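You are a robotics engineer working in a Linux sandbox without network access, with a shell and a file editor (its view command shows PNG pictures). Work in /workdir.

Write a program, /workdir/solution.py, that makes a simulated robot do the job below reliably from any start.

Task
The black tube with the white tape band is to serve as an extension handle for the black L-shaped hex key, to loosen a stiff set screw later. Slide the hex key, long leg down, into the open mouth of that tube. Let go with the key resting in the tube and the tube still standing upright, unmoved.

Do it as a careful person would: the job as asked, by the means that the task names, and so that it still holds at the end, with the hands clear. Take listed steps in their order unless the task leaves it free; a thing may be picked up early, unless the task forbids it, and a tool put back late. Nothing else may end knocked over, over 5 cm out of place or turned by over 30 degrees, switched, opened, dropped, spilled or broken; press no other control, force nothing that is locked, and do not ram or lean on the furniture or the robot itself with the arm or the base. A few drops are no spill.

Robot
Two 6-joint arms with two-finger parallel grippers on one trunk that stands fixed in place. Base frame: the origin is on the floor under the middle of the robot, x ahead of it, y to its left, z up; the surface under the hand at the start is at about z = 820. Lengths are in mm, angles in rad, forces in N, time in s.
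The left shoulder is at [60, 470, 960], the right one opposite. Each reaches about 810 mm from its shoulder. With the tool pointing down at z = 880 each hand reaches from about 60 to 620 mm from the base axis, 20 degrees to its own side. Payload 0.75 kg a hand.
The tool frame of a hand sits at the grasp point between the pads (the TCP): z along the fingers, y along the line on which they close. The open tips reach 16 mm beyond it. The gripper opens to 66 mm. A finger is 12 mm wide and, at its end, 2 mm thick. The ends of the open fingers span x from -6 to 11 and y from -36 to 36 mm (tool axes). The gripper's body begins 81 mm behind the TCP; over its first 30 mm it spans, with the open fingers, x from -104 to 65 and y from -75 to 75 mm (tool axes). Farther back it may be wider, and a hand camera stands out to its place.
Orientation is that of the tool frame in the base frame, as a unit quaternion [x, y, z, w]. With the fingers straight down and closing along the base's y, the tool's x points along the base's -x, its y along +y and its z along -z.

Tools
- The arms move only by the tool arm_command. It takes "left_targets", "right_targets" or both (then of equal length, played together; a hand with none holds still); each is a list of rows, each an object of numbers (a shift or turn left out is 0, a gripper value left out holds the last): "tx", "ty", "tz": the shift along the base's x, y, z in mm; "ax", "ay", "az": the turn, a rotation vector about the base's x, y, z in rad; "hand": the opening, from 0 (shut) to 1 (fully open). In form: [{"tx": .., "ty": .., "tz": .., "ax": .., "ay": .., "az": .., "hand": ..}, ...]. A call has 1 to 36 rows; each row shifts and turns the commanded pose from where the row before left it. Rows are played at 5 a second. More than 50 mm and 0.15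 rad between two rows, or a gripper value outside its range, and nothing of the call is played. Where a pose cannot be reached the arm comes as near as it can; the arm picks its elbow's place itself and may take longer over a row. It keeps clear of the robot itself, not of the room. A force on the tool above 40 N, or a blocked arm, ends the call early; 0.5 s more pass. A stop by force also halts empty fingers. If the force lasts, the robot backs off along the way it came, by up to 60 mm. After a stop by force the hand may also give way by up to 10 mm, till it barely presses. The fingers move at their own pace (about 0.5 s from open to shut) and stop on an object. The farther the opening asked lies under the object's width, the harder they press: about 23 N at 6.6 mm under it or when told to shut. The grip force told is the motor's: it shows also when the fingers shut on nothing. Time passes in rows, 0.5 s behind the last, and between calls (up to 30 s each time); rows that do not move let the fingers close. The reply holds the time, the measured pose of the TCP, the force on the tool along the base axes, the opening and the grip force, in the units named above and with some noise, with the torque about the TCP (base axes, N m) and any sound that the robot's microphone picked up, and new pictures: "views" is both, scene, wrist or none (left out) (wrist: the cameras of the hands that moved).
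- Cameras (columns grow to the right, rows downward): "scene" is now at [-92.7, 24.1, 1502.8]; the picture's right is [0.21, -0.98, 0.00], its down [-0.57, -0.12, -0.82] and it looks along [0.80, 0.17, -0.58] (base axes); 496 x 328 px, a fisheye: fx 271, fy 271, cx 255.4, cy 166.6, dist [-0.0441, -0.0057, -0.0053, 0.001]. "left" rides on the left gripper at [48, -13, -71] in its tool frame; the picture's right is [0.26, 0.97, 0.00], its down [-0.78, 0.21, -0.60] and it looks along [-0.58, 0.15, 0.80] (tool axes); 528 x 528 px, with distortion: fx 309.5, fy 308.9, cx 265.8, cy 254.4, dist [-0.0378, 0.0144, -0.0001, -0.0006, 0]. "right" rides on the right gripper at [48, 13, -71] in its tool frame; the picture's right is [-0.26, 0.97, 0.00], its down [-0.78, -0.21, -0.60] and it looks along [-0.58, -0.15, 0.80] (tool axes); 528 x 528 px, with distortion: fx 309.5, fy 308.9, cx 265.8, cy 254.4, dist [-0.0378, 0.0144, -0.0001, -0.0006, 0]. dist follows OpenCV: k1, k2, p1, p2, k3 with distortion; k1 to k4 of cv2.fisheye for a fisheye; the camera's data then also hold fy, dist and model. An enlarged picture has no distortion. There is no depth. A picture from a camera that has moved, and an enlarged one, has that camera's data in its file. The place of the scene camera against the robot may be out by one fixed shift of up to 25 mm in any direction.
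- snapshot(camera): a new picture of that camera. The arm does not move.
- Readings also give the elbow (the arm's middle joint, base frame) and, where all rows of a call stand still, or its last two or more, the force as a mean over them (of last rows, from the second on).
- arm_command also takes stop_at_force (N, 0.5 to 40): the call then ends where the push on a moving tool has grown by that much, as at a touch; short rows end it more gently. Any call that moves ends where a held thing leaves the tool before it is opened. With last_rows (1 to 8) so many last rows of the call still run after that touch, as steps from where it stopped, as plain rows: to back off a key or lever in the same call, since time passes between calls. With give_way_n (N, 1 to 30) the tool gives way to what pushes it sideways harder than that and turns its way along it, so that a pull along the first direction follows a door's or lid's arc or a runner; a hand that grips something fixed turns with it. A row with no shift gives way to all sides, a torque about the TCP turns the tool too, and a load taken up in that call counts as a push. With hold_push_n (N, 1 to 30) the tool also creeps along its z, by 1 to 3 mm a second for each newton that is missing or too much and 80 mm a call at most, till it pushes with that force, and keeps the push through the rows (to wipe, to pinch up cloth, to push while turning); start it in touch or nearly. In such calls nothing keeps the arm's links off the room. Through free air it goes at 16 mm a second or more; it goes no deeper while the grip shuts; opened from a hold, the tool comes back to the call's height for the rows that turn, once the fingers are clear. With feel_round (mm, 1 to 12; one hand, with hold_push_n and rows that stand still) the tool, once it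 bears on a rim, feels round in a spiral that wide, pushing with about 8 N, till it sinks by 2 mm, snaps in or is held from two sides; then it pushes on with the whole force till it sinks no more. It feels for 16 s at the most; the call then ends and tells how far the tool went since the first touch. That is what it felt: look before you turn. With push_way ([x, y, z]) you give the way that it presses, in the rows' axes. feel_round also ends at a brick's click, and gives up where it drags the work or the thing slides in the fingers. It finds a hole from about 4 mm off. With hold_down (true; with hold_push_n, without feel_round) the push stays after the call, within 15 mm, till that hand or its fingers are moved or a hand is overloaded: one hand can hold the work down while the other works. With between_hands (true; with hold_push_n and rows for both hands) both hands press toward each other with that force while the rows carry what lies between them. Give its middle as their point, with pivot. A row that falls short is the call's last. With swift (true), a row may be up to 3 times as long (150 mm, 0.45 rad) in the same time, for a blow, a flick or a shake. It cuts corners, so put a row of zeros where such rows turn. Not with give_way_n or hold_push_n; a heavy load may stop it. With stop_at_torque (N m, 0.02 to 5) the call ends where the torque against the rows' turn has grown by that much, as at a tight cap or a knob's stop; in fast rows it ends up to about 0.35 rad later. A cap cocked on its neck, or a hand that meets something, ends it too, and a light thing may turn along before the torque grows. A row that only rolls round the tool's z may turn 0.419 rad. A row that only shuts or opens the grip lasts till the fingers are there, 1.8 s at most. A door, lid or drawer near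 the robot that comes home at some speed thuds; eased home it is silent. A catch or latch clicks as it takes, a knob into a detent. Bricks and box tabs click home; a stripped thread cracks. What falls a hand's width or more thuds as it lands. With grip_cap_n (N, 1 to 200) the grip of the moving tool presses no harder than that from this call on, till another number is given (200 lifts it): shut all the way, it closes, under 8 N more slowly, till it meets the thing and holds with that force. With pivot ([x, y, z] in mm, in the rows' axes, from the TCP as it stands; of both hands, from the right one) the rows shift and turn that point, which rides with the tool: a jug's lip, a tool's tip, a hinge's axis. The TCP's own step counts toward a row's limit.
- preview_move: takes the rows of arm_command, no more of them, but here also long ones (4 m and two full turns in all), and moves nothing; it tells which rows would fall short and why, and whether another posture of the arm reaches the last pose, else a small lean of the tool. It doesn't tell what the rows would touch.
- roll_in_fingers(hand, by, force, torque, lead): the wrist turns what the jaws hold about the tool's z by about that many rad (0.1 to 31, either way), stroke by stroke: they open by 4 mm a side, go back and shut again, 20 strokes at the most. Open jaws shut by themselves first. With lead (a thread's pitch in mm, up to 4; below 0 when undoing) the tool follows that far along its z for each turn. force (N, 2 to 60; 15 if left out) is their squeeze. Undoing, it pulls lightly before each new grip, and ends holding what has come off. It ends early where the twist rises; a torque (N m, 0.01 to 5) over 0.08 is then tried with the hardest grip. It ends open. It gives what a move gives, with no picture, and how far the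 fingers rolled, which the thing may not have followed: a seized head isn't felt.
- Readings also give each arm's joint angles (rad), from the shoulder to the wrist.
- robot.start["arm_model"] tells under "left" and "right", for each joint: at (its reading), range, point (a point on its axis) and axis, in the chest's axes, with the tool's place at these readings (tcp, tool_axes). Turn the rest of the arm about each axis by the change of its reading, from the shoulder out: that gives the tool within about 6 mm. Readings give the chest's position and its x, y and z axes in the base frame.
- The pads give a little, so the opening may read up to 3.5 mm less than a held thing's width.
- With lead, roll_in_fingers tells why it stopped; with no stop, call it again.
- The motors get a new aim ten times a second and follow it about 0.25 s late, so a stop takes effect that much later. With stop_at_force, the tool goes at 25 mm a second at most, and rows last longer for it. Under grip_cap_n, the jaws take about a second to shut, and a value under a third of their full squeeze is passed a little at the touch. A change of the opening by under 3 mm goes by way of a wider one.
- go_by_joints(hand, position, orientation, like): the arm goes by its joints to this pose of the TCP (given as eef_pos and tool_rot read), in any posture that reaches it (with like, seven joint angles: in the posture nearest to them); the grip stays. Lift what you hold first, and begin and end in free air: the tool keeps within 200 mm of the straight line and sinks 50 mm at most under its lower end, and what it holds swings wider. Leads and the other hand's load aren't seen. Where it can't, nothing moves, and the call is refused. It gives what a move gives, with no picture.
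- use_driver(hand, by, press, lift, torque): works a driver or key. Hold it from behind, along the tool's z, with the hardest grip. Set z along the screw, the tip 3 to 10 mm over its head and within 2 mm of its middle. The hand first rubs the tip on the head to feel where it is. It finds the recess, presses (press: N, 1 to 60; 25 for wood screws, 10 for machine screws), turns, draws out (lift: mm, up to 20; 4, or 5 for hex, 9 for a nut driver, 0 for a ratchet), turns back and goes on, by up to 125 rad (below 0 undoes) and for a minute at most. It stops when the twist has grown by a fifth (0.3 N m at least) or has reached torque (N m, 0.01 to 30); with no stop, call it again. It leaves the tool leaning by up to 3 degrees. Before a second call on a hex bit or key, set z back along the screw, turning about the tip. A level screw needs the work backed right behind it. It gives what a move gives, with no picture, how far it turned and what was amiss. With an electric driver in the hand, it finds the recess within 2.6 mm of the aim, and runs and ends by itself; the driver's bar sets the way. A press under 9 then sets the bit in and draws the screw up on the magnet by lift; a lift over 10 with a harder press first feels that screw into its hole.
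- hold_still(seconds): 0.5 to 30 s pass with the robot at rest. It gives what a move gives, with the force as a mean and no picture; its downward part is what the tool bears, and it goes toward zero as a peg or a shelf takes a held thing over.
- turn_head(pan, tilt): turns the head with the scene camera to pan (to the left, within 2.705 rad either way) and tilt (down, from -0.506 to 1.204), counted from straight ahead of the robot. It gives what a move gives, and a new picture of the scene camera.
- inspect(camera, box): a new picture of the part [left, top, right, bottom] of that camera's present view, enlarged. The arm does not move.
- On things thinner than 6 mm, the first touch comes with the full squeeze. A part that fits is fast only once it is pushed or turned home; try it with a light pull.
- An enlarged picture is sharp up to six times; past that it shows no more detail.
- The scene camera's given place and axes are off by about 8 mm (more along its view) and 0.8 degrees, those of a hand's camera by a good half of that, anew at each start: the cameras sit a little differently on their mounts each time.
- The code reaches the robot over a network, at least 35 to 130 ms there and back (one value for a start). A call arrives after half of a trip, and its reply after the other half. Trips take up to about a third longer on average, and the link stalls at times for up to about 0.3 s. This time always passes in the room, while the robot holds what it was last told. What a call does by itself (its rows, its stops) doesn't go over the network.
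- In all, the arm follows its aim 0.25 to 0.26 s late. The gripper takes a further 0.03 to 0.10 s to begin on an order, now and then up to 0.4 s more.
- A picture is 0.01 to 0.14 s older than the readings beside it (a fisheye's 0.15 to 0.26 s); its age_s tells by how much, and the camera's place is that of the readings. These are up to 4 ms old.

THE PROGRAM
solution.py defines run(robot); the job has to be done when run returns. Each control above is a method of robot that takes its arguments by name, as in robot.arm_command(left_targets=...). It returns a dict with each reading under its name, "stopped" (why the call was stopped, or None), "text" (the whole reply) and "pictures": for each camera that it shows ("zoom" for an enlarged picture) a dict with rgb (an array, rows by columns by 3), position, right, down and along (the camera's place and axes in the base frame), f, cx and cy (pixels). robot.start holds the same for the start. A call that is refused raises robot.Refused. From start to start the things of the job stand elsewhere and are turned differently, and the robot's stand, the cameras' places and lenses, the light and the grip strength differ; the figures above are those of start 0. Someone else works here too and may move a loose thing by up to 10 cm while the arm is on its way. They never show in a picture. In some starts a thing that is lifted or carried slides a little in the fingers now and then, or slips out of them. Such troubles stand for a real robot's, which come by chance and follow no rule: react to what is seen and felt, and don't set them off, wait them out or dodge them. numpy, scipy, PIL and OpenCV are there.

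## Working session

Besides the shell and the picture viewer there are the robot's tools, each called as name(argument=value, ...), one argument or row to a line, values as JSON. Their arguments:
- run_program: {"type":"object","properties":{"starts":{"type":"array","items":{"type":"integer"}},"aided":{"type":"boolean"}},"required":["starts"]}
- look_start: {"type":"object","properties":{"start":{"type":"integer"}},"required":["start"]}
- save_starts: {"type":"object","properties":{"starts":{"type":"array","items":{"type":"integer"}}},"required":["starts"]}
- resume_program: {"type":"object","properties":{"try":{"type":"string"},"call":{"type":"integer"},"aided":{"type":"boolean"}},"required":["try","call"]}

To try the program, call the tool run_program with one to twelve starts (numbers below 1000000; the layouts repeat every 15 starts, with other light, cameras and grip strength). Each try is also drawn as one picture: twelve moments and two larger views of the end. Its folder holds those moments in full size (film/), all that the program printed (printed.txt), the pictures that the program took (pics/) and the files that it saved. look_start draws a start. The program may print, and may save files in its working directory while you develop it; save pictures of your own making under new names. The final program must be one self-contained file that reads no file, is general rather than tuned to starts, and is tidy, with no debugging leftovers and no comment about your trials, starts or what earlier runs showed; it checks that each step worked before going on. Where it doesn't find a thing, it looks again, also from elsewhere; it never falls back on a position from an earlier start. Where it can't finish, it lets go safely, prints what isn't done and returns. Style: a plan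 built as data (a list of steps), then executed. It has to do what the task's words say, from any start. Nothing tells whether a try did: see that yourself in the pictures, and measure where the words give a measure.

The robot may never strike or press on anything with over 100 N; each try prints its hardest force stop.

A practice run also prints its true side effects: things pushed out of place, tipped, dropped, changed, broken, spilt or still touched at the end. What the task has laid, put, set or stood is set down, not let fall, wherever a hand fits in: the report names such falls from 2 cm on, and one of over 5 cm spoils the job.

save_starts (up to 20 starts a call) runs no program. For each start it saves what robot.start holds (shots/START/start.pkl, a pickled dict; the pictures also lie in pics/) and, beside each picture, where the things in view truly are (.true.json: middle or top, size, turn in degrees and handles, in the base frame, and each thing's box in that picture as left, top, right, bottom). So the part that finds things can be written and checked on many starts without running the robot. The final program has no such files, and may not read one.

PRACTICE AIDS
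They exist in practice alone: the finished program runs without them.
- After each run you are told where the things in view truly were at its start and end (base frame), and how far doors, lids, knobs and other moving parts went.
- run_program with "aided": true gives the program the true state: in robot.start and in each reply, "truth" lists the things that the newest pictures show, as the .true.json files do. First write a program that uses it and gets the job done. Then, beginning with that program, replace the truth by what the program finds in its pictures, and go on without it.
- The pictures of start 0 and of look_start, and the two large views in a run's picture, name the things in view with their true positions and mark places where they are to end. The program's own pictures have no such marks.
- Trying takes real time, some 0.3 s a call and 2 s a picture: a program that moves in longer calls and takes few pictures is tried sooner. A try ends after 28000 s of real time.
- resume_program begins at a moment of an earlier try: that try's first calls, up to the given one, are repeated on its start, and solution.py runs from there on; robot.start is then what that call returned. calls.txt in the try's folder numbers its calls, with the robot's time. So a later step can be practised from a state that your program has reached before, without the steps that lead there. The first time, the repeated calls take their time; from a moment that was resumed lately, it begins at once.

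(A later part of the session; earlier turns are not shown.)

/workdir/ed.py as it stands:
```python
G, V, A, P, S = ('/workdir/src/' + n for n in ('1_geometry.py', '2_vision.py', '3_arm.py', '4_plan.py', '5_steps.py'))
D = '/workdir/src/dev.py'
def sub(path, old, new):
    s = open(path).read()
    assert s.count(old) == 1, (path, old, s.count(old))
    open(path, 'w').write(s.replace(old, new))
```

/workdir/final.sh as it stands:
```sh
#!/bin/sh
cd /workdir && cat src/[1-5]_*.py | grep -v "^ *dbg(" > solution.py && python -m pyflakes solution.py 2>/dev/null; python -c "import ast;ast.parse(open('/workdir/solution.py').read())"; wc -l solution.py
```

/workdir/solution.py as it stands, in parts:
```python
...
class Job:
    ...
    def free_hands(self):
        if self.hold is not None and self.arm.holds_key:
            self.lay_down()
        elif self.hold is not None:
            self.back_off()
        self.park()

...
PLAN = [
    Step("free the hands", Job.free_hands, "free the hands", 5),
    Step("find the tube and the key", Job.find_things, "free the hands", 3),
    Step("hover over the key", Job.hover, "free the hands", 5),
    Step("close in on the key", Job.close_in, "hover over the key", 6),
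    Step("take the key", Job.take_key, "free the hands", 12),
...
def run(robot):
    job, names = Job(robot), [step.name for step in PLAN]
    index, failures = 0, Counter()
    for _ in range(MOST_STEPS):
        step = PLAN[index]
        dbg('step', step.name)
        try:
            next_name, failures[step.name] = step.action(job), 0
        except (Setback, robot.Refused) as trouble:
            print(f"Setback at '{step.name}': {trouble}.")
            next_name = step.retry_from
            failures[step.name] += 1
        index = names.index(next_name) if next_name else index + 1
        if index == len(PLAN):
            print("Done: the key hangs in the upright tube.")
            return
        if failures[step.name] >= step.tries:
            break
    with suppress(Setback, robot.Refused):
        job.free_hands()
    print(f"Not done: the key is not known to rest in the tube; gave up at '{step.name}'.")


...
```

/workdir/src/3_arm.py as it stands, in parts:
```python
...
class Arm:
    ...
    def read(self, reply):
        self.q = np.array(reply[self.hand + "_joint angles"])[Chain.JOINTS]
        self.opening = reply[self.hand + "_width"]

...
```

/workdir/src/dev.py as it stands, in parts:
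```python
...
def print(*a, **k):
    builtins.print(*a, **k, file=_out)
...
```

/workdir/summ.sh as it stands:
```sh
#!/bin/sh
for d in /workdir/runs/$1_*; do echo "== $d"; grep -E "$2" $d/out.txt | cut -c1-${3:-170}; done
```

run_program(
  starts=[0,1,2,4,8,11,14,3],
  aided=true,
)

```text
start 0: the program ran to its end; ended at 260 s after 113 calls; force stops 0; side effects: none; picture: runs/030_start0/film.png
truly, at the start (base frame, mm): hex key middle [345.0, 95.0, 822.0], turned -23.0 degrees; short tube top [427.0, -85.0, 831.0], turned 129.0 degrees; white-taped tube middle [427.0, -85.0, 896.0], turned 129.0 degrees; gauge plunger middle [600.0, -500.0, 1096.0], slid to -0.0 (shut 0.0, open 45.0)
truly, at the end (base frame, mm): short tube top [427.0, -85.0, 831.0], turned 129.0 degrees; red cap middle [361.0, 629.0, 830.0], turned -90.0 degrees; red cap middle [361.0, 675.0, 830.0], turned -90.0 degrees; gauge plunger middle [600.0, -500.0, 1096.0], slid to -0.0 (shut 0.0, open 45.0); red cap middle [408.0, 655.0, 830.0], turned -90.0 degrees; cap tray middle [385.0, 675.0, 829.0], turned -90.0 degrees; red cap middle [361.0, 721.0, 830.0], turned -90.0 degrees; red cap middle [408.0, 701.0, 830.0], turned -90.0 degrees; check scale middle [385.0, -730.0, 829.0], turned -90.0 degrees; red cap middle [611.0, -642.0, 987.0], turned -90.0 degrees; check scale tare button middle [299.0, -785.0, 839.0], slid to -0.0 (shut 0.0, open 2.0); capped black tube middle [611.0, -642.0, 908.0], turned -90.0 degrees; red cap middle [611.0, -704.0, 987.0], turned -20.0 degrees; white-taped tube middle [427.0, -85.0, 896.0], turned 129.0 degrees
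truly, parts that move: gauge plunger slides from 0 (shut) to 45 (open) mm: -0 at the start, -0 to -0 on the way, -0 at the end; reset button slides from 0 (shut) to 4 (open) mm: -0 at the start, -0 to -0 on the way, -0 at the end; cycle button slides from 0 (shut) to 4 (open) mm: -0 at the start, -0 to -0 on the way, -0 at the end; check scale tare button slides from 0 (shut) to 2 (open) mm: -0 at the start, -0 to -0 on the way, -0 at the end

start 1: the program ran to its end; ended at 236 s after 114 calls; force stops 0; side effects: hex key on the floor; picture: runs/030_start1/film.png
truly, at the start (base frame, mm): hex key middle [396.0, 77.0, 822.0], turned 14.0 degrees; short tube top [285.0, -98.0, 831.0], turned -88.0 degrees; white-taped tube middle [285.0, -98.0, 896.0], turned -88.0 degrees
truly, at the end (base frame, mm): hex key middle [252.0, -306.0, 2.0], turned -119.0 degrees; short tube top [285.0, -98.0, 831.0], turned -88.0 degrees; red cap middle [311.0, 579.0, 830.0], turned -90.0 degrees; red cap middle [311.0, 625.0, 830.0], turned -90.0 degrees; red cap middle [358.0, 605.0, 830.0], turned -90.0 degrees; gauge plunger middle [550.0, -550.0, 1096.0], slid to -0.0 (shut 0.0, open 45.0); cap tray middle [335.0, 625.0, 829.0], turned -90.0 degrees; red cap middle [358.0, 651.0, 830.0], turned -90.0 degrees; red cap middle [311.0, 671.0, 830.0], turned -90.0 degrees; rubber stamp middle [440.0, 722.0, 859.0], turned -90.0 degrees; red cap middle [561.0, -692.0, 987.0], turned -90.0 degrees; white-taped tube middle [285.0, -98.0, 896.0], turned -88.0 degrees; emergency stop button middle [607.0, 590.0, 905.0], slid to 0.0 (shut 0.0, open 8.0); check scale middle [335.0, -780.0, 829.0], turned -90.0 degrees; capped black tube middle [561.0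, -692.0, 908.0], turned -90.0 degrees; head up button middle [526.0, 726.0, 883.0], slid to -0.0 (shut 0.0, open 4.0)
truly, parts that move: emergency stop button slides from 0 (shut) to 8 (open) mm: 0 at the start, 0 to 0 on the way, 0 at the end; gauge plunger slides from 0 (shut) to 45 (open) mm: -0 at the start, -0 to -0 on the way, -0 at the end; reset button slides from 0 (shut) to 4 (open) mm: -0 at the start, -0 to -0 on the way, -0 at the end; cycle button slides from 0 (shut) to 4 (open) mm: -0 at the start, -0 to -0 on the way, -0 at the end; head up button slides from 0 (shut) to 4 (open) mm: -0 at the start, -0 to -0 on the way, -0 at the end

start 2: the program ran to its end; ended at 259 s after 115 calls; force stops 0; side effects: hex key on the floor; hex key was dropped, not set down; picture: runs/030_start2/film.png
truly, at the start (base frame, mm): hex key middle [343.0, 117.0, 822.0], turned 126.0 degrees; short tube top [376.0, -3.0, 831.0], turned -70.0 degrees; white-taped tube middle [376.0, -3.0, 896.0], turned -70.0 degrees
truly, at the end (base frame, mm): hex key middle [249.0, 138.0, 2.0], turned 104.0 degrees; short tube top [376.0, -3.0, 831.0], turned -70.0 degrees; red cap middle [361.0, 629.0, 830.0], turned -90.0 degrees; red cap middle [361.0, 675.0, 830.0], turned -90.0 degrees; gauge plunger middle [600.0, -500.0, 1096.0], slid to -0.0 (shut 0.0, open 45.0); red cap middle [408.0, 655.0, 830.0], turned -90.0 degrees; cap tray middle [385.0, 675.0, 829.0], turned -90.0 degrees; red cap middle [361.0, 721.0, 830.0], turned -90.0 degrees; red cap middle [408.0, 701.0, 830.0], turned -90.0 degrees; check scale middle [385.0, -730.0, 829.0], turned -90.0 degrees; red cap middle [611.0, -642.0, 987.0], turned -90.0 degrees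; check scale tare button middle [299.0, -785.0, 839.0], slid to -0.0 (shut 0.0, open 2.0); capped black tube middle [611.0, -642.0, 908.0], turned -90.0 degrees; red cap middle [611.0, -704.0, 987.0], turned -20.0 degrees
truly, parts that move: gauge plunger slides from 0 (shut) to 45 (open) mm: -0 at the start, -0 to -0 on the way, -0 at the end; reset button slides from 0 (shut) to 4 (open) mm: -0 at the start, -0 to -0 on the way, -0 at the end; cycle button slides from 0 (shut) to 4 (open) mm: -0 at the start, -0 to -0 on the way, -0 at the end; check scale tare button slides from 0 (shut) to 2 (open) mm: -0 at the start, -0 to -0 on the way, -0 at the end

start 4: the program ran to its end; ended at 265 s after 131 calls; force stops 0; side effects: none; picture: runs/030_start4/film.png
truly, at the start (base frame, mm): hex key middle [381.0, 233.0, 822.0], turned -31.0 degrees; short tube top [539.0, -46.0, 831.0], turned -84.0 degrees; white-taped tube middle [539.0, -46.0, 896.0], turned -84.0 degrees; red cap middle [361.0, 629.0, 830.0], turned -90.0 degrees
truly, at the end (base frame, mm): hex key middle [664.0, -8.0, 782.0], turned 137.0 degrees; short tube top [539.0, -46.0, 831.0], turned -85.0 degrees; red cap middle [361.0, 629.0, 830.0], turned -90.0 degrees; red cap middle [361.0, 675.0, 830.0], turned -90.0 degrees; gauge plunger middle [600.0, -500.0, 1096.0], slid to -0.0 (shut 0.0, open 45.0); red cap middle [408.0, 655.0, 830.0], turned -90.0 degrees; cap tray middle [385.0, 675.0, 829.0], turned -90.0 degrees; red cap middle [361.0, 721.0, 830.0], turned -90.0 degrees; red cap middle [408.0, 701.0, 830.0], turned -90.0 degrees; check scale middle [385.0, -730.0, 829.0], turned -90.0 degrees; check scale tare button middle [299.0, -785.0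, 839.0], slid to -0.0 (shut 0.0, open 2.0); red cap middle [611.0, -642.0, 987.0], turned -90.0 degrees; capped black tube middle [611.0, -642.0, 908.0], turned -90.0 degrees; red cap middle [611.0, -704.0, 987.0], turned -20.0 degrees
truly, parts that move: gauge plunger slides from 0 (shut) to 45 (open) mm: -0 at the start, -0 to -0 on the way, -0 at the end; reset button slides from 0 (shut) to 4 (open) mm: -0 at the start, -0 to -0 on the way, -0 at the end; cycle button slides from 0 (shut) to 4 (open) mm: -0 at the start, -0 to -0 on the way, -0 at the end; check scale tare button slides from 0 (shut) to 2 (open) mm: -0 at the start, -0 to -0 on the way, -0 at the end

start 8: the program ran to its end; ended at 165 s after 117 calls; force stops 0; side effects: none; picture: runs/030_start8/film.png
truly, at the start (base frame, mm): hex key middle [514.0, 182.0, 822.0], turned 173.0 degrees; short tube top [322.0, -21.0, 831.0], turned 92.0 degrees; white-taped tube middle [322.0, -21.0, 896.0], turned 92.0 degrees
truly, at the end (base frame, mm): hex key middle [340.0, -30.0, 931.0], turned 147.0 degrees; short tube top [322.0, -21.0, 831.0], turned 92.0 degrees; gauge plunger middle [550.0, -500.0, 1096.0], slid to -0.0 (shut 0.0, open 45.0); red cap middle [311.0, 629.0, 830.0], turned -90.0 degrees; red cap middle [358.0, 655.0, 830.0], turned -90.0 degrees; red cap middle [311.0, 675.0, 830.0], turned -90.0 degrees; cap tray middle [335.0, 675.0, 829.0], turned -90.0 degrees; red cap middle [358.0, 701.0, 830.0], turned -90.0 degrees; red cap middle [311.0, 721.0, 830.0], turned -90.0 degrees; red cap middle [561.0, -642.0, 987.0], turned -90.0 degrees; check scale middle [335.0, -730.0, 829.0], turned -90.0 degrees; capped black tube middle [561.0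, -642.0, 908.0], turned -90.0 degrees; red cap middle [561.0, -704.0, 987.0], turned -20.0 degrees; rubber stamp middle [440.0, 772.0, 859.0], turned -90.0 degrees; emergency stop button middle [607.0, 640.0, 905.0], slid to 0.0 (shut 0.0, open 8.0); capped black tube middle [561.0, -704.0, 908.0], turned -20.0 degrees
truly, parts that move: emergency stop button slides from 0 (shut) to 8 (open) mm: 0 at the start, 0 to 0 on the way, 0 at the end; gauge plunger slides from 0 (shut) to 45 (open) mm: -0 at the start, -0 to -0 on the way, -0 at the end

start 11: the program ran to its end; ended at 96 s after 54 calls; force stops 0; side effects: none; picture: runs/030_start11/film.png
truly, at the start (base frame, mm): hex key middle [318.0, 104.0, 822.0], turned 74.0 degrees; short tube top [506.0, -20.0, 831.0], turned 172.0 degrees; white-taped tube middle [506.0, -20.0, 896.0], turned 172.0 degrees
truly, at the end (base frame, mm): hex key middle [525.0, -10.0, 931.0], turned -156.0 degrees; short tube top [506.0, -20.0, 831.0], turned 172.0 degrees; gauge plunger middle [550.0, -450.0, 1096.0], slid to -0.0 (shut 0.0, open 45.0); red cap middle [311.0, 679.0, 830.0], turned -90.0 degrees; red cap middle [561.0, -592.0, 987.0], turned -90.0 degrees; check scale middle [335.0, -680.0, 829.0], turned -90.0 degrees; red cap middle [358.0, 705.0, 830.0], turned -90.0 degrees; red cap middle [311.0, 725.0, 830.0], turned -90.0 degrees; cap tray middle [335.0, 725.0, 829.0], turned -90.0 degrees; check scale tare button middle [249.0, -735.0, 839.0], slid to -0.0 (shut 0.0, open 2.0); red cap middle [561.0, -654.0, 987.0], turned -20.0 degrees; capped black tube middle [561.0, -592.0, 908.0], turned -90.0 degrees; red cap middle [358.0, 751.0, 830.0], turned -90.0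 degrees; red cap middle [311.0, 771.0, 830.0], turned -90.0 degrees; capped black tube middle [561.0, -654.0, 908.0], turned -20.0 degrees; red cap middle [561.0, -716.0, 987.0], turned 50.0 degrees
truly, parts that move: gauge plunger slides from 0 (shut) to 45 (open) mm: -0 at the start, -0 to -0 on the way, -0 at the end; check scale tare button slides from 0 (shut) to 2 (open) mm: -0 at the start, -0 to -0 on the way, -0 at the end

start 14: the program ran to its end; ended at 85 s after 53 calls; force stops 0; side effects: none; picture: runs/030_start14/film.png
truly, at the start (base frame, mm): hex key middle [283.0, 220.0, 822.0], turned -51.0 degrees; short tube top [312.0, 61.0, 831.0], turned -128.0 degrees; white-taped tube middle [312.0, 61.0, 896.0], turned -128.0 degrees; red cap middle [311.0, 679.0, 830.0], turned -90.0 degrees; red cap middle [358.0, 705.0, 830.0], turned -90.0 degrees
truly, at the end (base frame, mm): hex key middle [331.0, 53.0, 931.0], turned 158.0 degrees; short tube top [312.0, 61.0, 831.0], turned -128.0 degrees; gauge plunger middle [550.0, -450.0, 1096.0], slid to -0.0 (shut 0.0, open 45.0); red cap middle [311.0, 679.0, 830.0], turned -90.0 degrees; red cap middle [561.0, -592.0, 987.0], turned -90.0 degrees; check scale middle [335.0, -680.0, 829.0], turned -90.0 degrees; red cap middle [358.0, 705.0, 830.0], turned -90.0 degrees; red cap middle [311.0, 725.0, 830.0], turned -90.0 degrees; check scale tare button middle [249.0, -735.0, 839.0], slid to -0.0 (shut 0.0, open 2.0); red cap middle [561.0, -654.0, 987.0], turned -20.0 degrees; cap tray middle [335.0, 725.0, 829.0], turned -90.0 degrees; capped black tube middle [561.0, -592.0, 908.0], turned -90.0 degrees; red cap middle [358.0, 751.0, 830.0], turned -90.0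 degrees; red cap middle [311.0, 771.0, 830.0], turned -90.0 degrees; capped black tube middle [561.0, -654.0, 908.0], turned -20.0 degrees; red cap middle [561.0, -716.0, 987.0], turned 50.0 degrees
truly, parts that move: gauge plunger slides from 0 (shut) to 45 (open) mm: -0 at the start, -0 to -0 on the way, -0 at the end; check scale tare button slides from 0 (shut) to 2 (open) mm: -0 at the start, -0 to -0 on the way, -0 at the end

start 3: the program ran to its end; ended at 81 s after 54 calls; force stops 0; side effects: none; picture: runs/030_start3/film.png
truly, at the start (base frame, mm): hex key middle [370.0, 273.0, 822.0], turned -16.0 degrees; short tube top [409.0, -141.0, 831.0], turned -174.0 degrees; white-taped tube middle [409.0, -141.0, 896.0], turned -174.0 degrees
truly, at the end (base frame, mm): hex key middle [430.0, -140.0, 931.0], turned -177.0 degrees; short tube top [409.0, -141.0, 831.0], turned -174.0 degrees; gauge plunger middle [550.0, -450.0, 1096.0], slid to -0.0 (shut 0.0, open 45.0); red cap middle [311.0, 679.0, 830.0], turned -90.0 degrees; red cap middle [561.0, -592.0, 987.0], turned -90.0 degrees; check scale middle [335.0, -680.0, 829.0], turned -90.0 degrees; red cap middle [358.0, 705.0, 830.0], turned -90.0 degrees; red cap middle [311.0, 725.0, 830.0], turned -90.0 degrees; check scale tare button middle [249.0, -735.0, 839.0], slid to -0.0 (shut 0.0, open 2.0); red cap middle [561.0, -654.0, 987.0], turned -20.0 degrees; cap tray middle [335.0, 725.0, 829.0], turned -90.0 degrees; capped black tube middle [561.0, -592.0, 908.0], turned -90.0 degrees; red cap middle [358.0, 751.0, 830.0], turned -90.0 degrees; white-taped tube middle [409.0, -141.0, 896.0], turned -174.0 degrees; red cap middle [311.0, 771.0,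 830.0], turned -90.0 degrees; capped black tube middle [561.0, -654.0, 908.0], turned -20.0 degrees
truly, parts that move: gauge plunger slides from 0 (shut) to 45 (open) mm: -0 at the start, -0 to -0 on the way, -0 at the end; outfeed guard slides from 0 (shut) to 380 (open) mm: 0 at the start, 0 to 0 on the way, 0 at the end; reset button slides from 0 (shut) to 4 (open) mm: -0 at the start, -0 to -0 on the way, -0 at the end; check scale tare button slides from 0 (shut) to 2 (open) mm: -0 at the start, -0 to -0 on the way, -0 at the end
```

```bash
cd /workdir && ./summ.sh 030 "^Setback|Done|Not done|not seen|Trace|DROP|LANDED|found" 150
```

```text
== /workdir/runs/030_start0
7 found key [354.1 108.1 822.6] tube [437.3 -72.4] true [345.0, 95.0, 822.0] [427.0, -85.0, 896.0]
DROP at [ 426.   -58.7 1022.3] low 158 tool down 89 leg down 87
Setback at 'aim at the mouth': test drop.
Setback at 'hang the key beside the tube': the key is not in the fingers.
Setback at 'find the tube and the key': the key was not found.
Setback at 'find the tube and the key': the key was not found.
Setback at 'find the tube and the key': the key was not found.
Not done: the key is not known to rest in the tube; gave up at 'find the tube and the key'.
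== /workdir/runs/030_start1
7 found key [402.8  79.9 822.3] tube [293.  -95.3] true [396.0, 77.0, 822.0] [285.0, -98.0, 896.0]
DROP at [ 284.   -18.2 1052.2] low 187 tool down 90 leg down 82
Setback at 'aim at the mouth': test drop.
Setback at 'hang the key beside the tube': the key is not in the fingers.
Setback at 'find the tube and the key': the key was not found.
Setback at 'find the tube and the key': the key was not found.
Setback at 'find the tube and the key': the key was not found.
Not done: the key is not known to rest in the tube; gave up at 'find the tube and the key'.
== /workdir/runs/030_start11
7 found key [309.4  98.8 822.5] tube [498.8 -25.6] true [318.0, 104.0, 822.0] [506.0, -20.0, 896.0]
DROP at [ 471.5   14.5 1025.8] low 162 tool down 88 leg down 88
Setback at 'aim at the mouth': test drop.
Done: the key hangs in the upright tube.
== /workdir/runs/030_start14
7 found key [271.2 230.1 822.5] tube [299.3  70.5] true [283.0, 220.0, 822.0] [312.0, 61.0, 896.0]
DROP at [ 310.5   83.9 1036.8] low 173 tool down 91 leg down 88
Setback at 'aim at the mouth': test drop.
Done: the key hangs in the upright tube.
== /workdir/runs/030_start2
7 found key [348.6 128.6 822.5] tube [381.   8.] true [343.0, 117.0, 822.0] [376.0, -3.0, 896.0]
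DROP at [ 366.    67.7 1048.2] low 184 tool down 90 leg down 90
Setback at 'aim at the mouth': test drop.
Setback at 'hang the key beside the tube': the key is not in the fingers.
Setback at 'find the tube and the key': the key was not found.
Setback at 'find the tube and the key': the key was not found.
Setback at 'find the tube and the key': the key was not found.
Not done: the key is not known to rest in the tube; gave up at 'find the tube and the key'.
== /workdir/runs/030_start3
7 found key [375.7 281.8 822.5] tube [ 410.  -134.7] true [370.0, 273.0, 822.0] [409.0, -141.0, 896.0]
DROP at [ 360.6  -71.9 1053. ] low 188 tool down 92 leg down 87
Setback at 'aim at the mouth': test drop.
Done: the key hangs in the upright tube.
== /workdir/runs/030_start4
7 found key [373.6 238.2 822.4] tube [530.4 -42. ] true [381.0, 233.0, 822.0] [539.0, -46.0, 896.0]
Setback at 'close in on the key': the key has been moved.
DROP at [ 549.   -33.3 1012.7] low 148 tool down 89 leg down 89
Setback at 'slide the key in': test drop.
Setback at 'aim at the mouth': the key is not in the fingers.
Setback at 'hang the key beside the tube': the key is not in the fingers.
Setback at 'find the tube and the key': the key was not found.
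Setback at 'find the tube and the key': the key was not found.
Setback at 'find the tube and the key': the key was not found.
Not done: the key is not known to rest in the tube; gave up at 'find the tube and the key'.
== /workdir/runs/030_start8
7 found key [520.4 182.7 822.5] tube [328.9 -23.3] true [514.0, 182.0, 822.0] [322.0, -21.0, 896.0]
Setback at 'turn the key upright': stopped in row 1 (left hand): the held thing left the tool; the commanded pose is now the measured one.
33 found key [525.6 148.2 822.3] tube [326.  -24.6] true [523.0, 151.0, 822.0] [322.0, -21.0, 896.0]
Setback at 'close in on the key': the key has been moved.
Setback at 'turn the key upright': stopped in row 19 (left hand): the held thing left the tool; the commanded pose is now the measured one.
71 found key [414.8 132.  822.3] tube [326.  -24.3] true [412.0, 135.0, 822.0] [322.0, -21.0, 896.0]
DROP at [ 331.8   58.4 1046. ] low 181 tool down 90 leg down 89
Setback at 'aim at the mouth': test drop.
Done: the key hangs in the upright tube.
```

```bash
cd /workdir && grep -h "after: w" runs/030_*/out.txt | tr '\n' ' '; echo; python - <<'E'
import glob, re, collections, pickle
c = collections.Counter(); n = 0
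for f in sorted(glob.glob('/workdir/runs/02[4789]_*/out.txt')):
    n += 1; last = None
    for l in open(f):
        m = re.match(r"Setback at '(.*?)': (.*)", l)
        if m and ('left the tool' in m[2] or 'not in the fingers' in m[2]):
            if not (last and m[1] in ('free the hands', 'hang the key beside the tube')): c[m[1]] += 1
            last = 1
        elif 'found key' in l: last = None
print(n, c)
log = pickle.load(open('/workdir/runs/030_start0/log.pkl', 'rb'))
prev = None
for i, (name, kw, r) in enumerate(log):
    tk = [t['centre'] for t in r.get('truth', []) if t['name'] == 'hex key']
    if tk and tk != prev and i > 25: print(i, name, tk)
    prev = tk or prev
    s = [l for l in r['text'].split('\n') if l.startswith('sound') and 'none' not in l]
    if s: print(i, s)
E
```

```text
   after: w 0.0    after: w 0.0    after: w 4.1    after: w 4.5    after: w 0.1    after: w 4.3    after: w 0.0    after: w 4.2 
38 Counter({'turn the key upright': 7, 'take the key': 7, 'shift the key if it lies awkwardly': 1, 'free the hands': 1})
26 arm_command [[356.0, 75.0, 898.0]]
29 arm_command [[393.0, -13.0, 971.0]]
30 snapshot [[394.0, -14.0, 971.0]]
31 inspect [[394.0, -14.0, 972.0]]
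32 arm_command [[646.0, -67.0, 830.0]]
33 arm_command [[612.0, -57.0, 782.0]]
```

View /workdir/runs/030_start0/film.png

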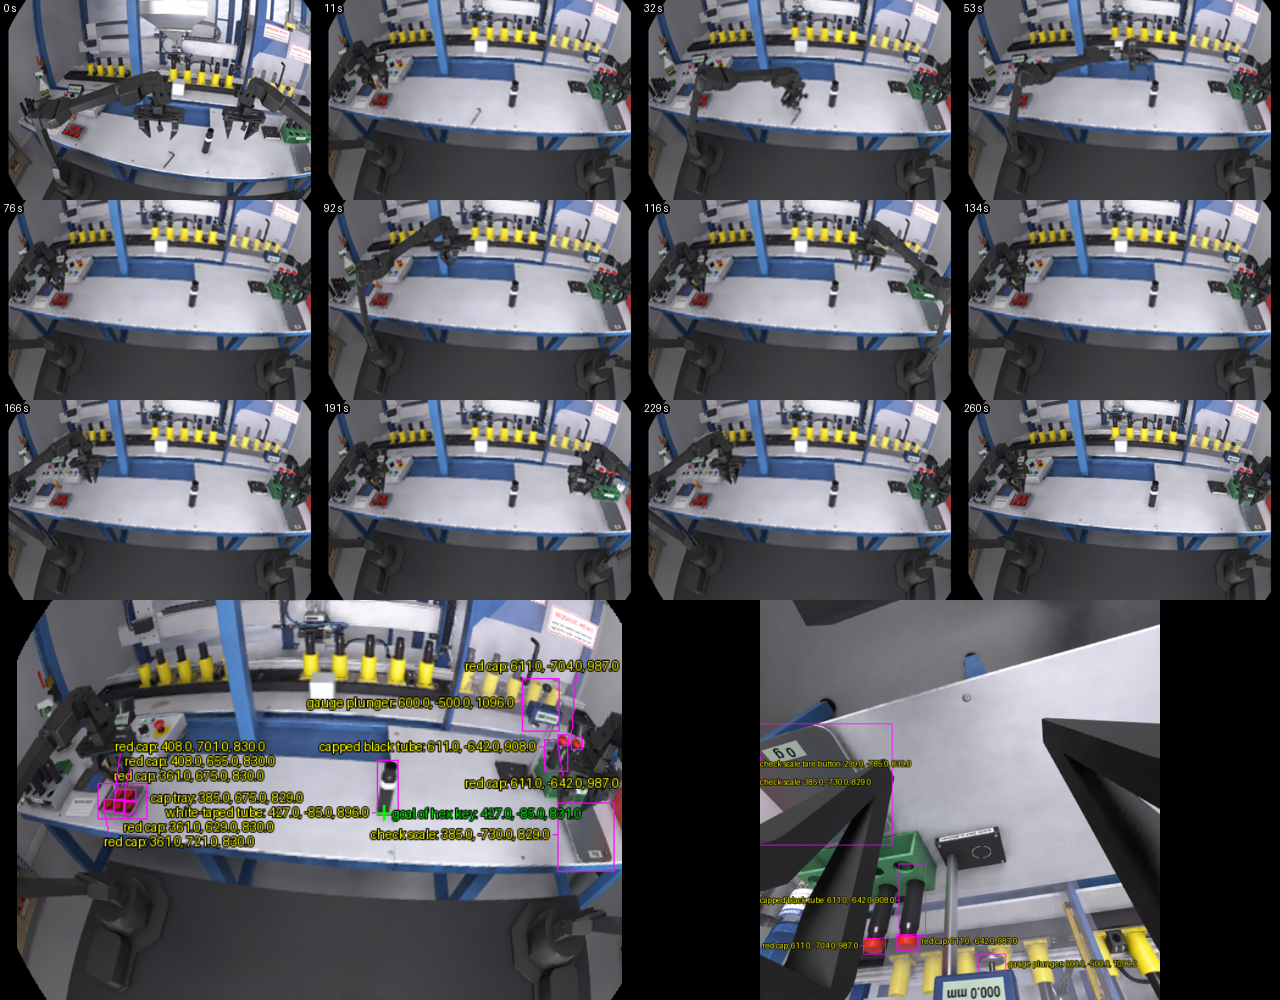

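```bash
cd /workdir && python - <<'E'
from ed import *
sub(S, '''    with suppress(Setback, robot.Refused):
        job.free_hands()
''', '''    for _ in range(PLAN[0].tries):
        with suppress(Setback, robot.Refused):
            job.free_hands()
            break
''')
E
./final.sh; awk 'length > 120' solution.py; grep -n "dbg\|TEST\|pickle\|open(\|truth" solution.py; grep -n -B3 -A2 "^# -----" solution.py | grep -v "^--$" | cut -c1-90 | head -60; grep -n "#" solution.py | grep -v "# -----" | cut -c1-150; sed -n '/^    def shift_key/,$p' solution.py
```

```text
1363 solution.py
29-    """A step found that it did not work."""
30-
31-
32:# ---------------------------------------------------------------- geometry
33-
34-def unit(v):
159-        return np.nan_to_num(np.minimum(q - self.limits[0], self.limits[1] - q), nan=-
160-
161-
162:# ---------------------------------------------------------------- pictures
163-
164-Outline = namedtuple("Outline", "pixels normals used")
315-    return fit.hits >= max(least_hits, least_share * fit.seen)
316-
317-
318:# ---------------------------------------------------------------- shapes
319-# Key frame: origin where the legs' axes meet, x to the long leg's tip, y to the short
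320-# Tube frame: origin in the middle of its foot, z up.
402-    return joined(parts)
403-
404-
405:# ---------------------------------------------------------------- finding things
406-
407-def fit_mount(view, opening):
478-        score[norm(feet - foot, axis=1) < 15] = 0
479-    return guesses
480-
481:# ---------------------------------------------------------------- arms and belief
482-
483-class Arm:
702-        return belief, fit
703-
704-
705:# ---------------------------------------------------------------- planning
706-
707-Grasp = namedtuple("Grasp", "arm hold final")
950-                yield chain.tool(pair)
951-
952-
953:# ---------------------------------------------------------------- the job
954-
955-class Job:
166:EDGE_BLEED = 0.3  # pixels by which blur and shadow may shift all of a picture's edges outward or inward
319:# Key frame: origin where the legs' axes meet, x to the long leg's tip, y to the short leg's end.
320:# Tube frame: origin in the middle of its foot, z up.
342:    grid(np.linspace(-36, 36, 5), np.linspace(-75, 75, 9), [-81, -112]),          # finger rail
343:    grid(np.linspace(-118, -45, 5), np.linspace(-28, 28, 4), [-95, -125, -160]),  # housing
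344:    grid([36, 52, 68], np.linspace(-28, 28, 4), [-60, -95]),                      # camera
345:    ring(*grid([50], [-140, -170, -200, -230], AROUND).T),                        # wrist
709:Detour = namedtuple("Detour", "width rise share")  # how far aside, how much of that upward, what share of the margin
713:    [[590, 230, 0], [700, 405, 2000]],     # post behind the bench
714:    [[690, -900, 0], [1500, 900, 2000]],   # machine
715:    [[470, -900, 0], [700, -370, 1200]],   # fixtures on the right
716:    [[250, 560, 0], [700, 900, 960]],      # fixtures on the left
717:    [[-500, -600, 0], [110, 600, 960]],    # the robot's trunk
718:    [[-500, -150, 0], [40, 150, 2000]],    # its head
995:    # Looking
1124:    # Moving
1187:    # Steps
    def shift_key(self):
        if self.grasp.final:
            return None
        self.lay_down()
        return "hover over the key"

    def turn_upright(self):
        arm, planner = self.arm, self.planner
        heading = planner.entry(arm, self.hold)
        if heading is None:
            raise Setback("the key cannot be lowered into the tube as it is held")
        goal = tool_at(SIGHTINGS[0], self.tube, heading, self.hold)
        path = planner.first_route(arm, planner.upendings(arm, self.hold, goal), self.hold)
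        arm.go(planner.route(arm, [goal], self.hold) if path is None else path)
        self.watch()

    def hang_key(self):
        arm = self.arm
        self.expect_key()
        self.draw_out()
        for sighting in SIGHTINGS * 2:
            heading = self.planner.entry(arm, self.hold, sighting)
            if heading is not None:
                self.heading = heading
                arm.go(self.planner.route(arm, [tool_at(sighting, self.tube, heading, self.hold)], self.hold))
                jumped, tube_seen = self.watch()
                if tube_seen and not jumped:
                    return
        raise Setback("the key did not get beside the tube")

    def aim(self):
        self.expect_key()
        self.was_over_mouth = True
        self.steer(ABOVE_MOUTH, 3.5, 12.0, via=[self.lifted()])

    def slide_in(self):
        for station in DESCENT:
            self.steer(station, 5.5, 15.0)
        self.steer(ON_RIM, 5.5, 5.0)

    def let_go(self):
        self.arm.grip(OPENING_TO_RELEASE)
        if self.arm.opening < OPENING_TO_GRASP:
            raise Setback("the fingers did not open")
        self.back_off()

    def see_key_rest(self):
        for view in (self.tube_view(), self.hand_view(self.arm)):
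            self.track(view, "tube")
            if self.spot_key_in_tube(view):
                return
        raise Setback("the key is not seen in the tube")

    def check(self):
        before, view = self.tube, self.tube_view()
        if not self.track(view, "tube", 5.0):
            raise Setback("the tube is not where it stood")
        if norm(difference(before, self.tube)[0]) > 6:
            print("The tube is not seen just where it stood when the key went in.")
        centre, hidden = self.tube[:3, 3], self.belief.seeing(view, "key")[1].seen < 12
        if hidden and self.spot(self.square_view(centre, 200), "key", centre, 200):
            raise Setback("the key lies on the bench")
        if not hidden and not self.spot_key_in_tube(view):
            raise Setback("the key is no longer seen in the tube")


Step = namedtuple("Step", "name action retry_from tries")

PLAN = [
    Step("free the hands", Job.free_hands, "free the hands", 5),
    Step("find the tube and the key", Job.find_things, "free the hands", 3),
    Step("hover over the key", Job.hover, "free the hands", 5),
    Step("close in on the key", Job.close_in, "hover over the key", 6),
    Step("take the key", Job.take_key, "free the hands", 12),
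    Step("shift the key if it lies awkwardly", Job.shift_key, "free the hands", 12),
    Step("turn the key upright", Job.turn_upright, "free the hands", 25),
    Step("hang the key beside the tube", Job.hang_key, "free the hands", 8),
    Step("aim at the mouth", Job.aim, "hang the key beside the tube", 6),
    Step("slide the key in", Job.slide_in, "aim at the mouth", 6),
    Step("let go", Job.let_go, "free the hands", 3),
    Step("see that the key stays", Job.see_key_rest, "free the hands", 4),
    Step("move the hands clear", Job.free_hands, "move the hands clear", 5),
    Step("check the result", Job.check, "free the hands", 4),
]
MOST_STEPS = 250


def run(robot):
    job, names = Job(robot), [step.name for step in PLAN]
    index, failures = 0, Counter()
    for _ in range(MOST_STEPS):
        step = PLAN[index]
        try:
            next_name, failures[step.name] = step.action(job), 0
        except (Setback, robot.Refused) as trouble:
            print(f"Setback at '{step.name}': {trouble}.")
            next_name = step.retry_from
            failures[step.name] += 1
        index = names.index(next_name) if next_name else index + 1
        if index == len(PLAN):
            print("Done: the key hangs in the upright tube.")
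            return
        if failures[step.name] >= step.tries:
            break
    for _ in range(PLAN[0].tries):
        with suppress(Setback, robot.Refused):
            job.free_hands()
            break
    print(f"Not done: the key is not known to rest in the tube; gave up at '{step.name}'.")
```

```bash
cd /workdir && python - <<'E'
import glob, re
for f in sorted(glob.glob('runs/02[4789]_*/out.txt')):
    s = open(f).read()
    k = len(re.findall(r"left the tool; the commanded pose is now the measured one\.\n", s))
    if 'left the tool' in s or 'not in the fingers' in s: print(f.split('/')[1], 'Done' in s.split('\n')[-2], end='; ')
E
tail -3 runs/024_start20/out.txt | cut -c1-150; grep -l "Not done" runs/02[4789]_*/out.txt
```

```text
024_start10 True; 024_start7 True; 027_start24 True; 027_start30 True; 028_start35 True; 028_start36 True; 028_start37 True; 028_start40 True; 029_start44 True; 029_start47 True; 029_start51 True; 80    fit12 28/28 1.00 15
80 end key [433.1 134.9 930.5] tube [414.7 130.1] true [439.0, 135.0, 931.0] [418.0, 129.0, 896.0]
Done: the key hangs in the upright tube.
runs/024_start4/out.txt
runs/028_start41/out.txt
```

```bash
cd /workdir && sed -i '1i\\' src/3_arm.py && ./final.sh && sed -n 478,484p solution.py && cp solution.py old/solution_final1.py && md5sum solution.py
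```

```text
1364 solution.py
        score[norm(feet - foot, axis=1) < 15] = 0
    return guesses


# ---------------------------------------------------------------- arms and belief

class Arm:
a81e750b38e5d415343d5845c0939b40  solution.py
```

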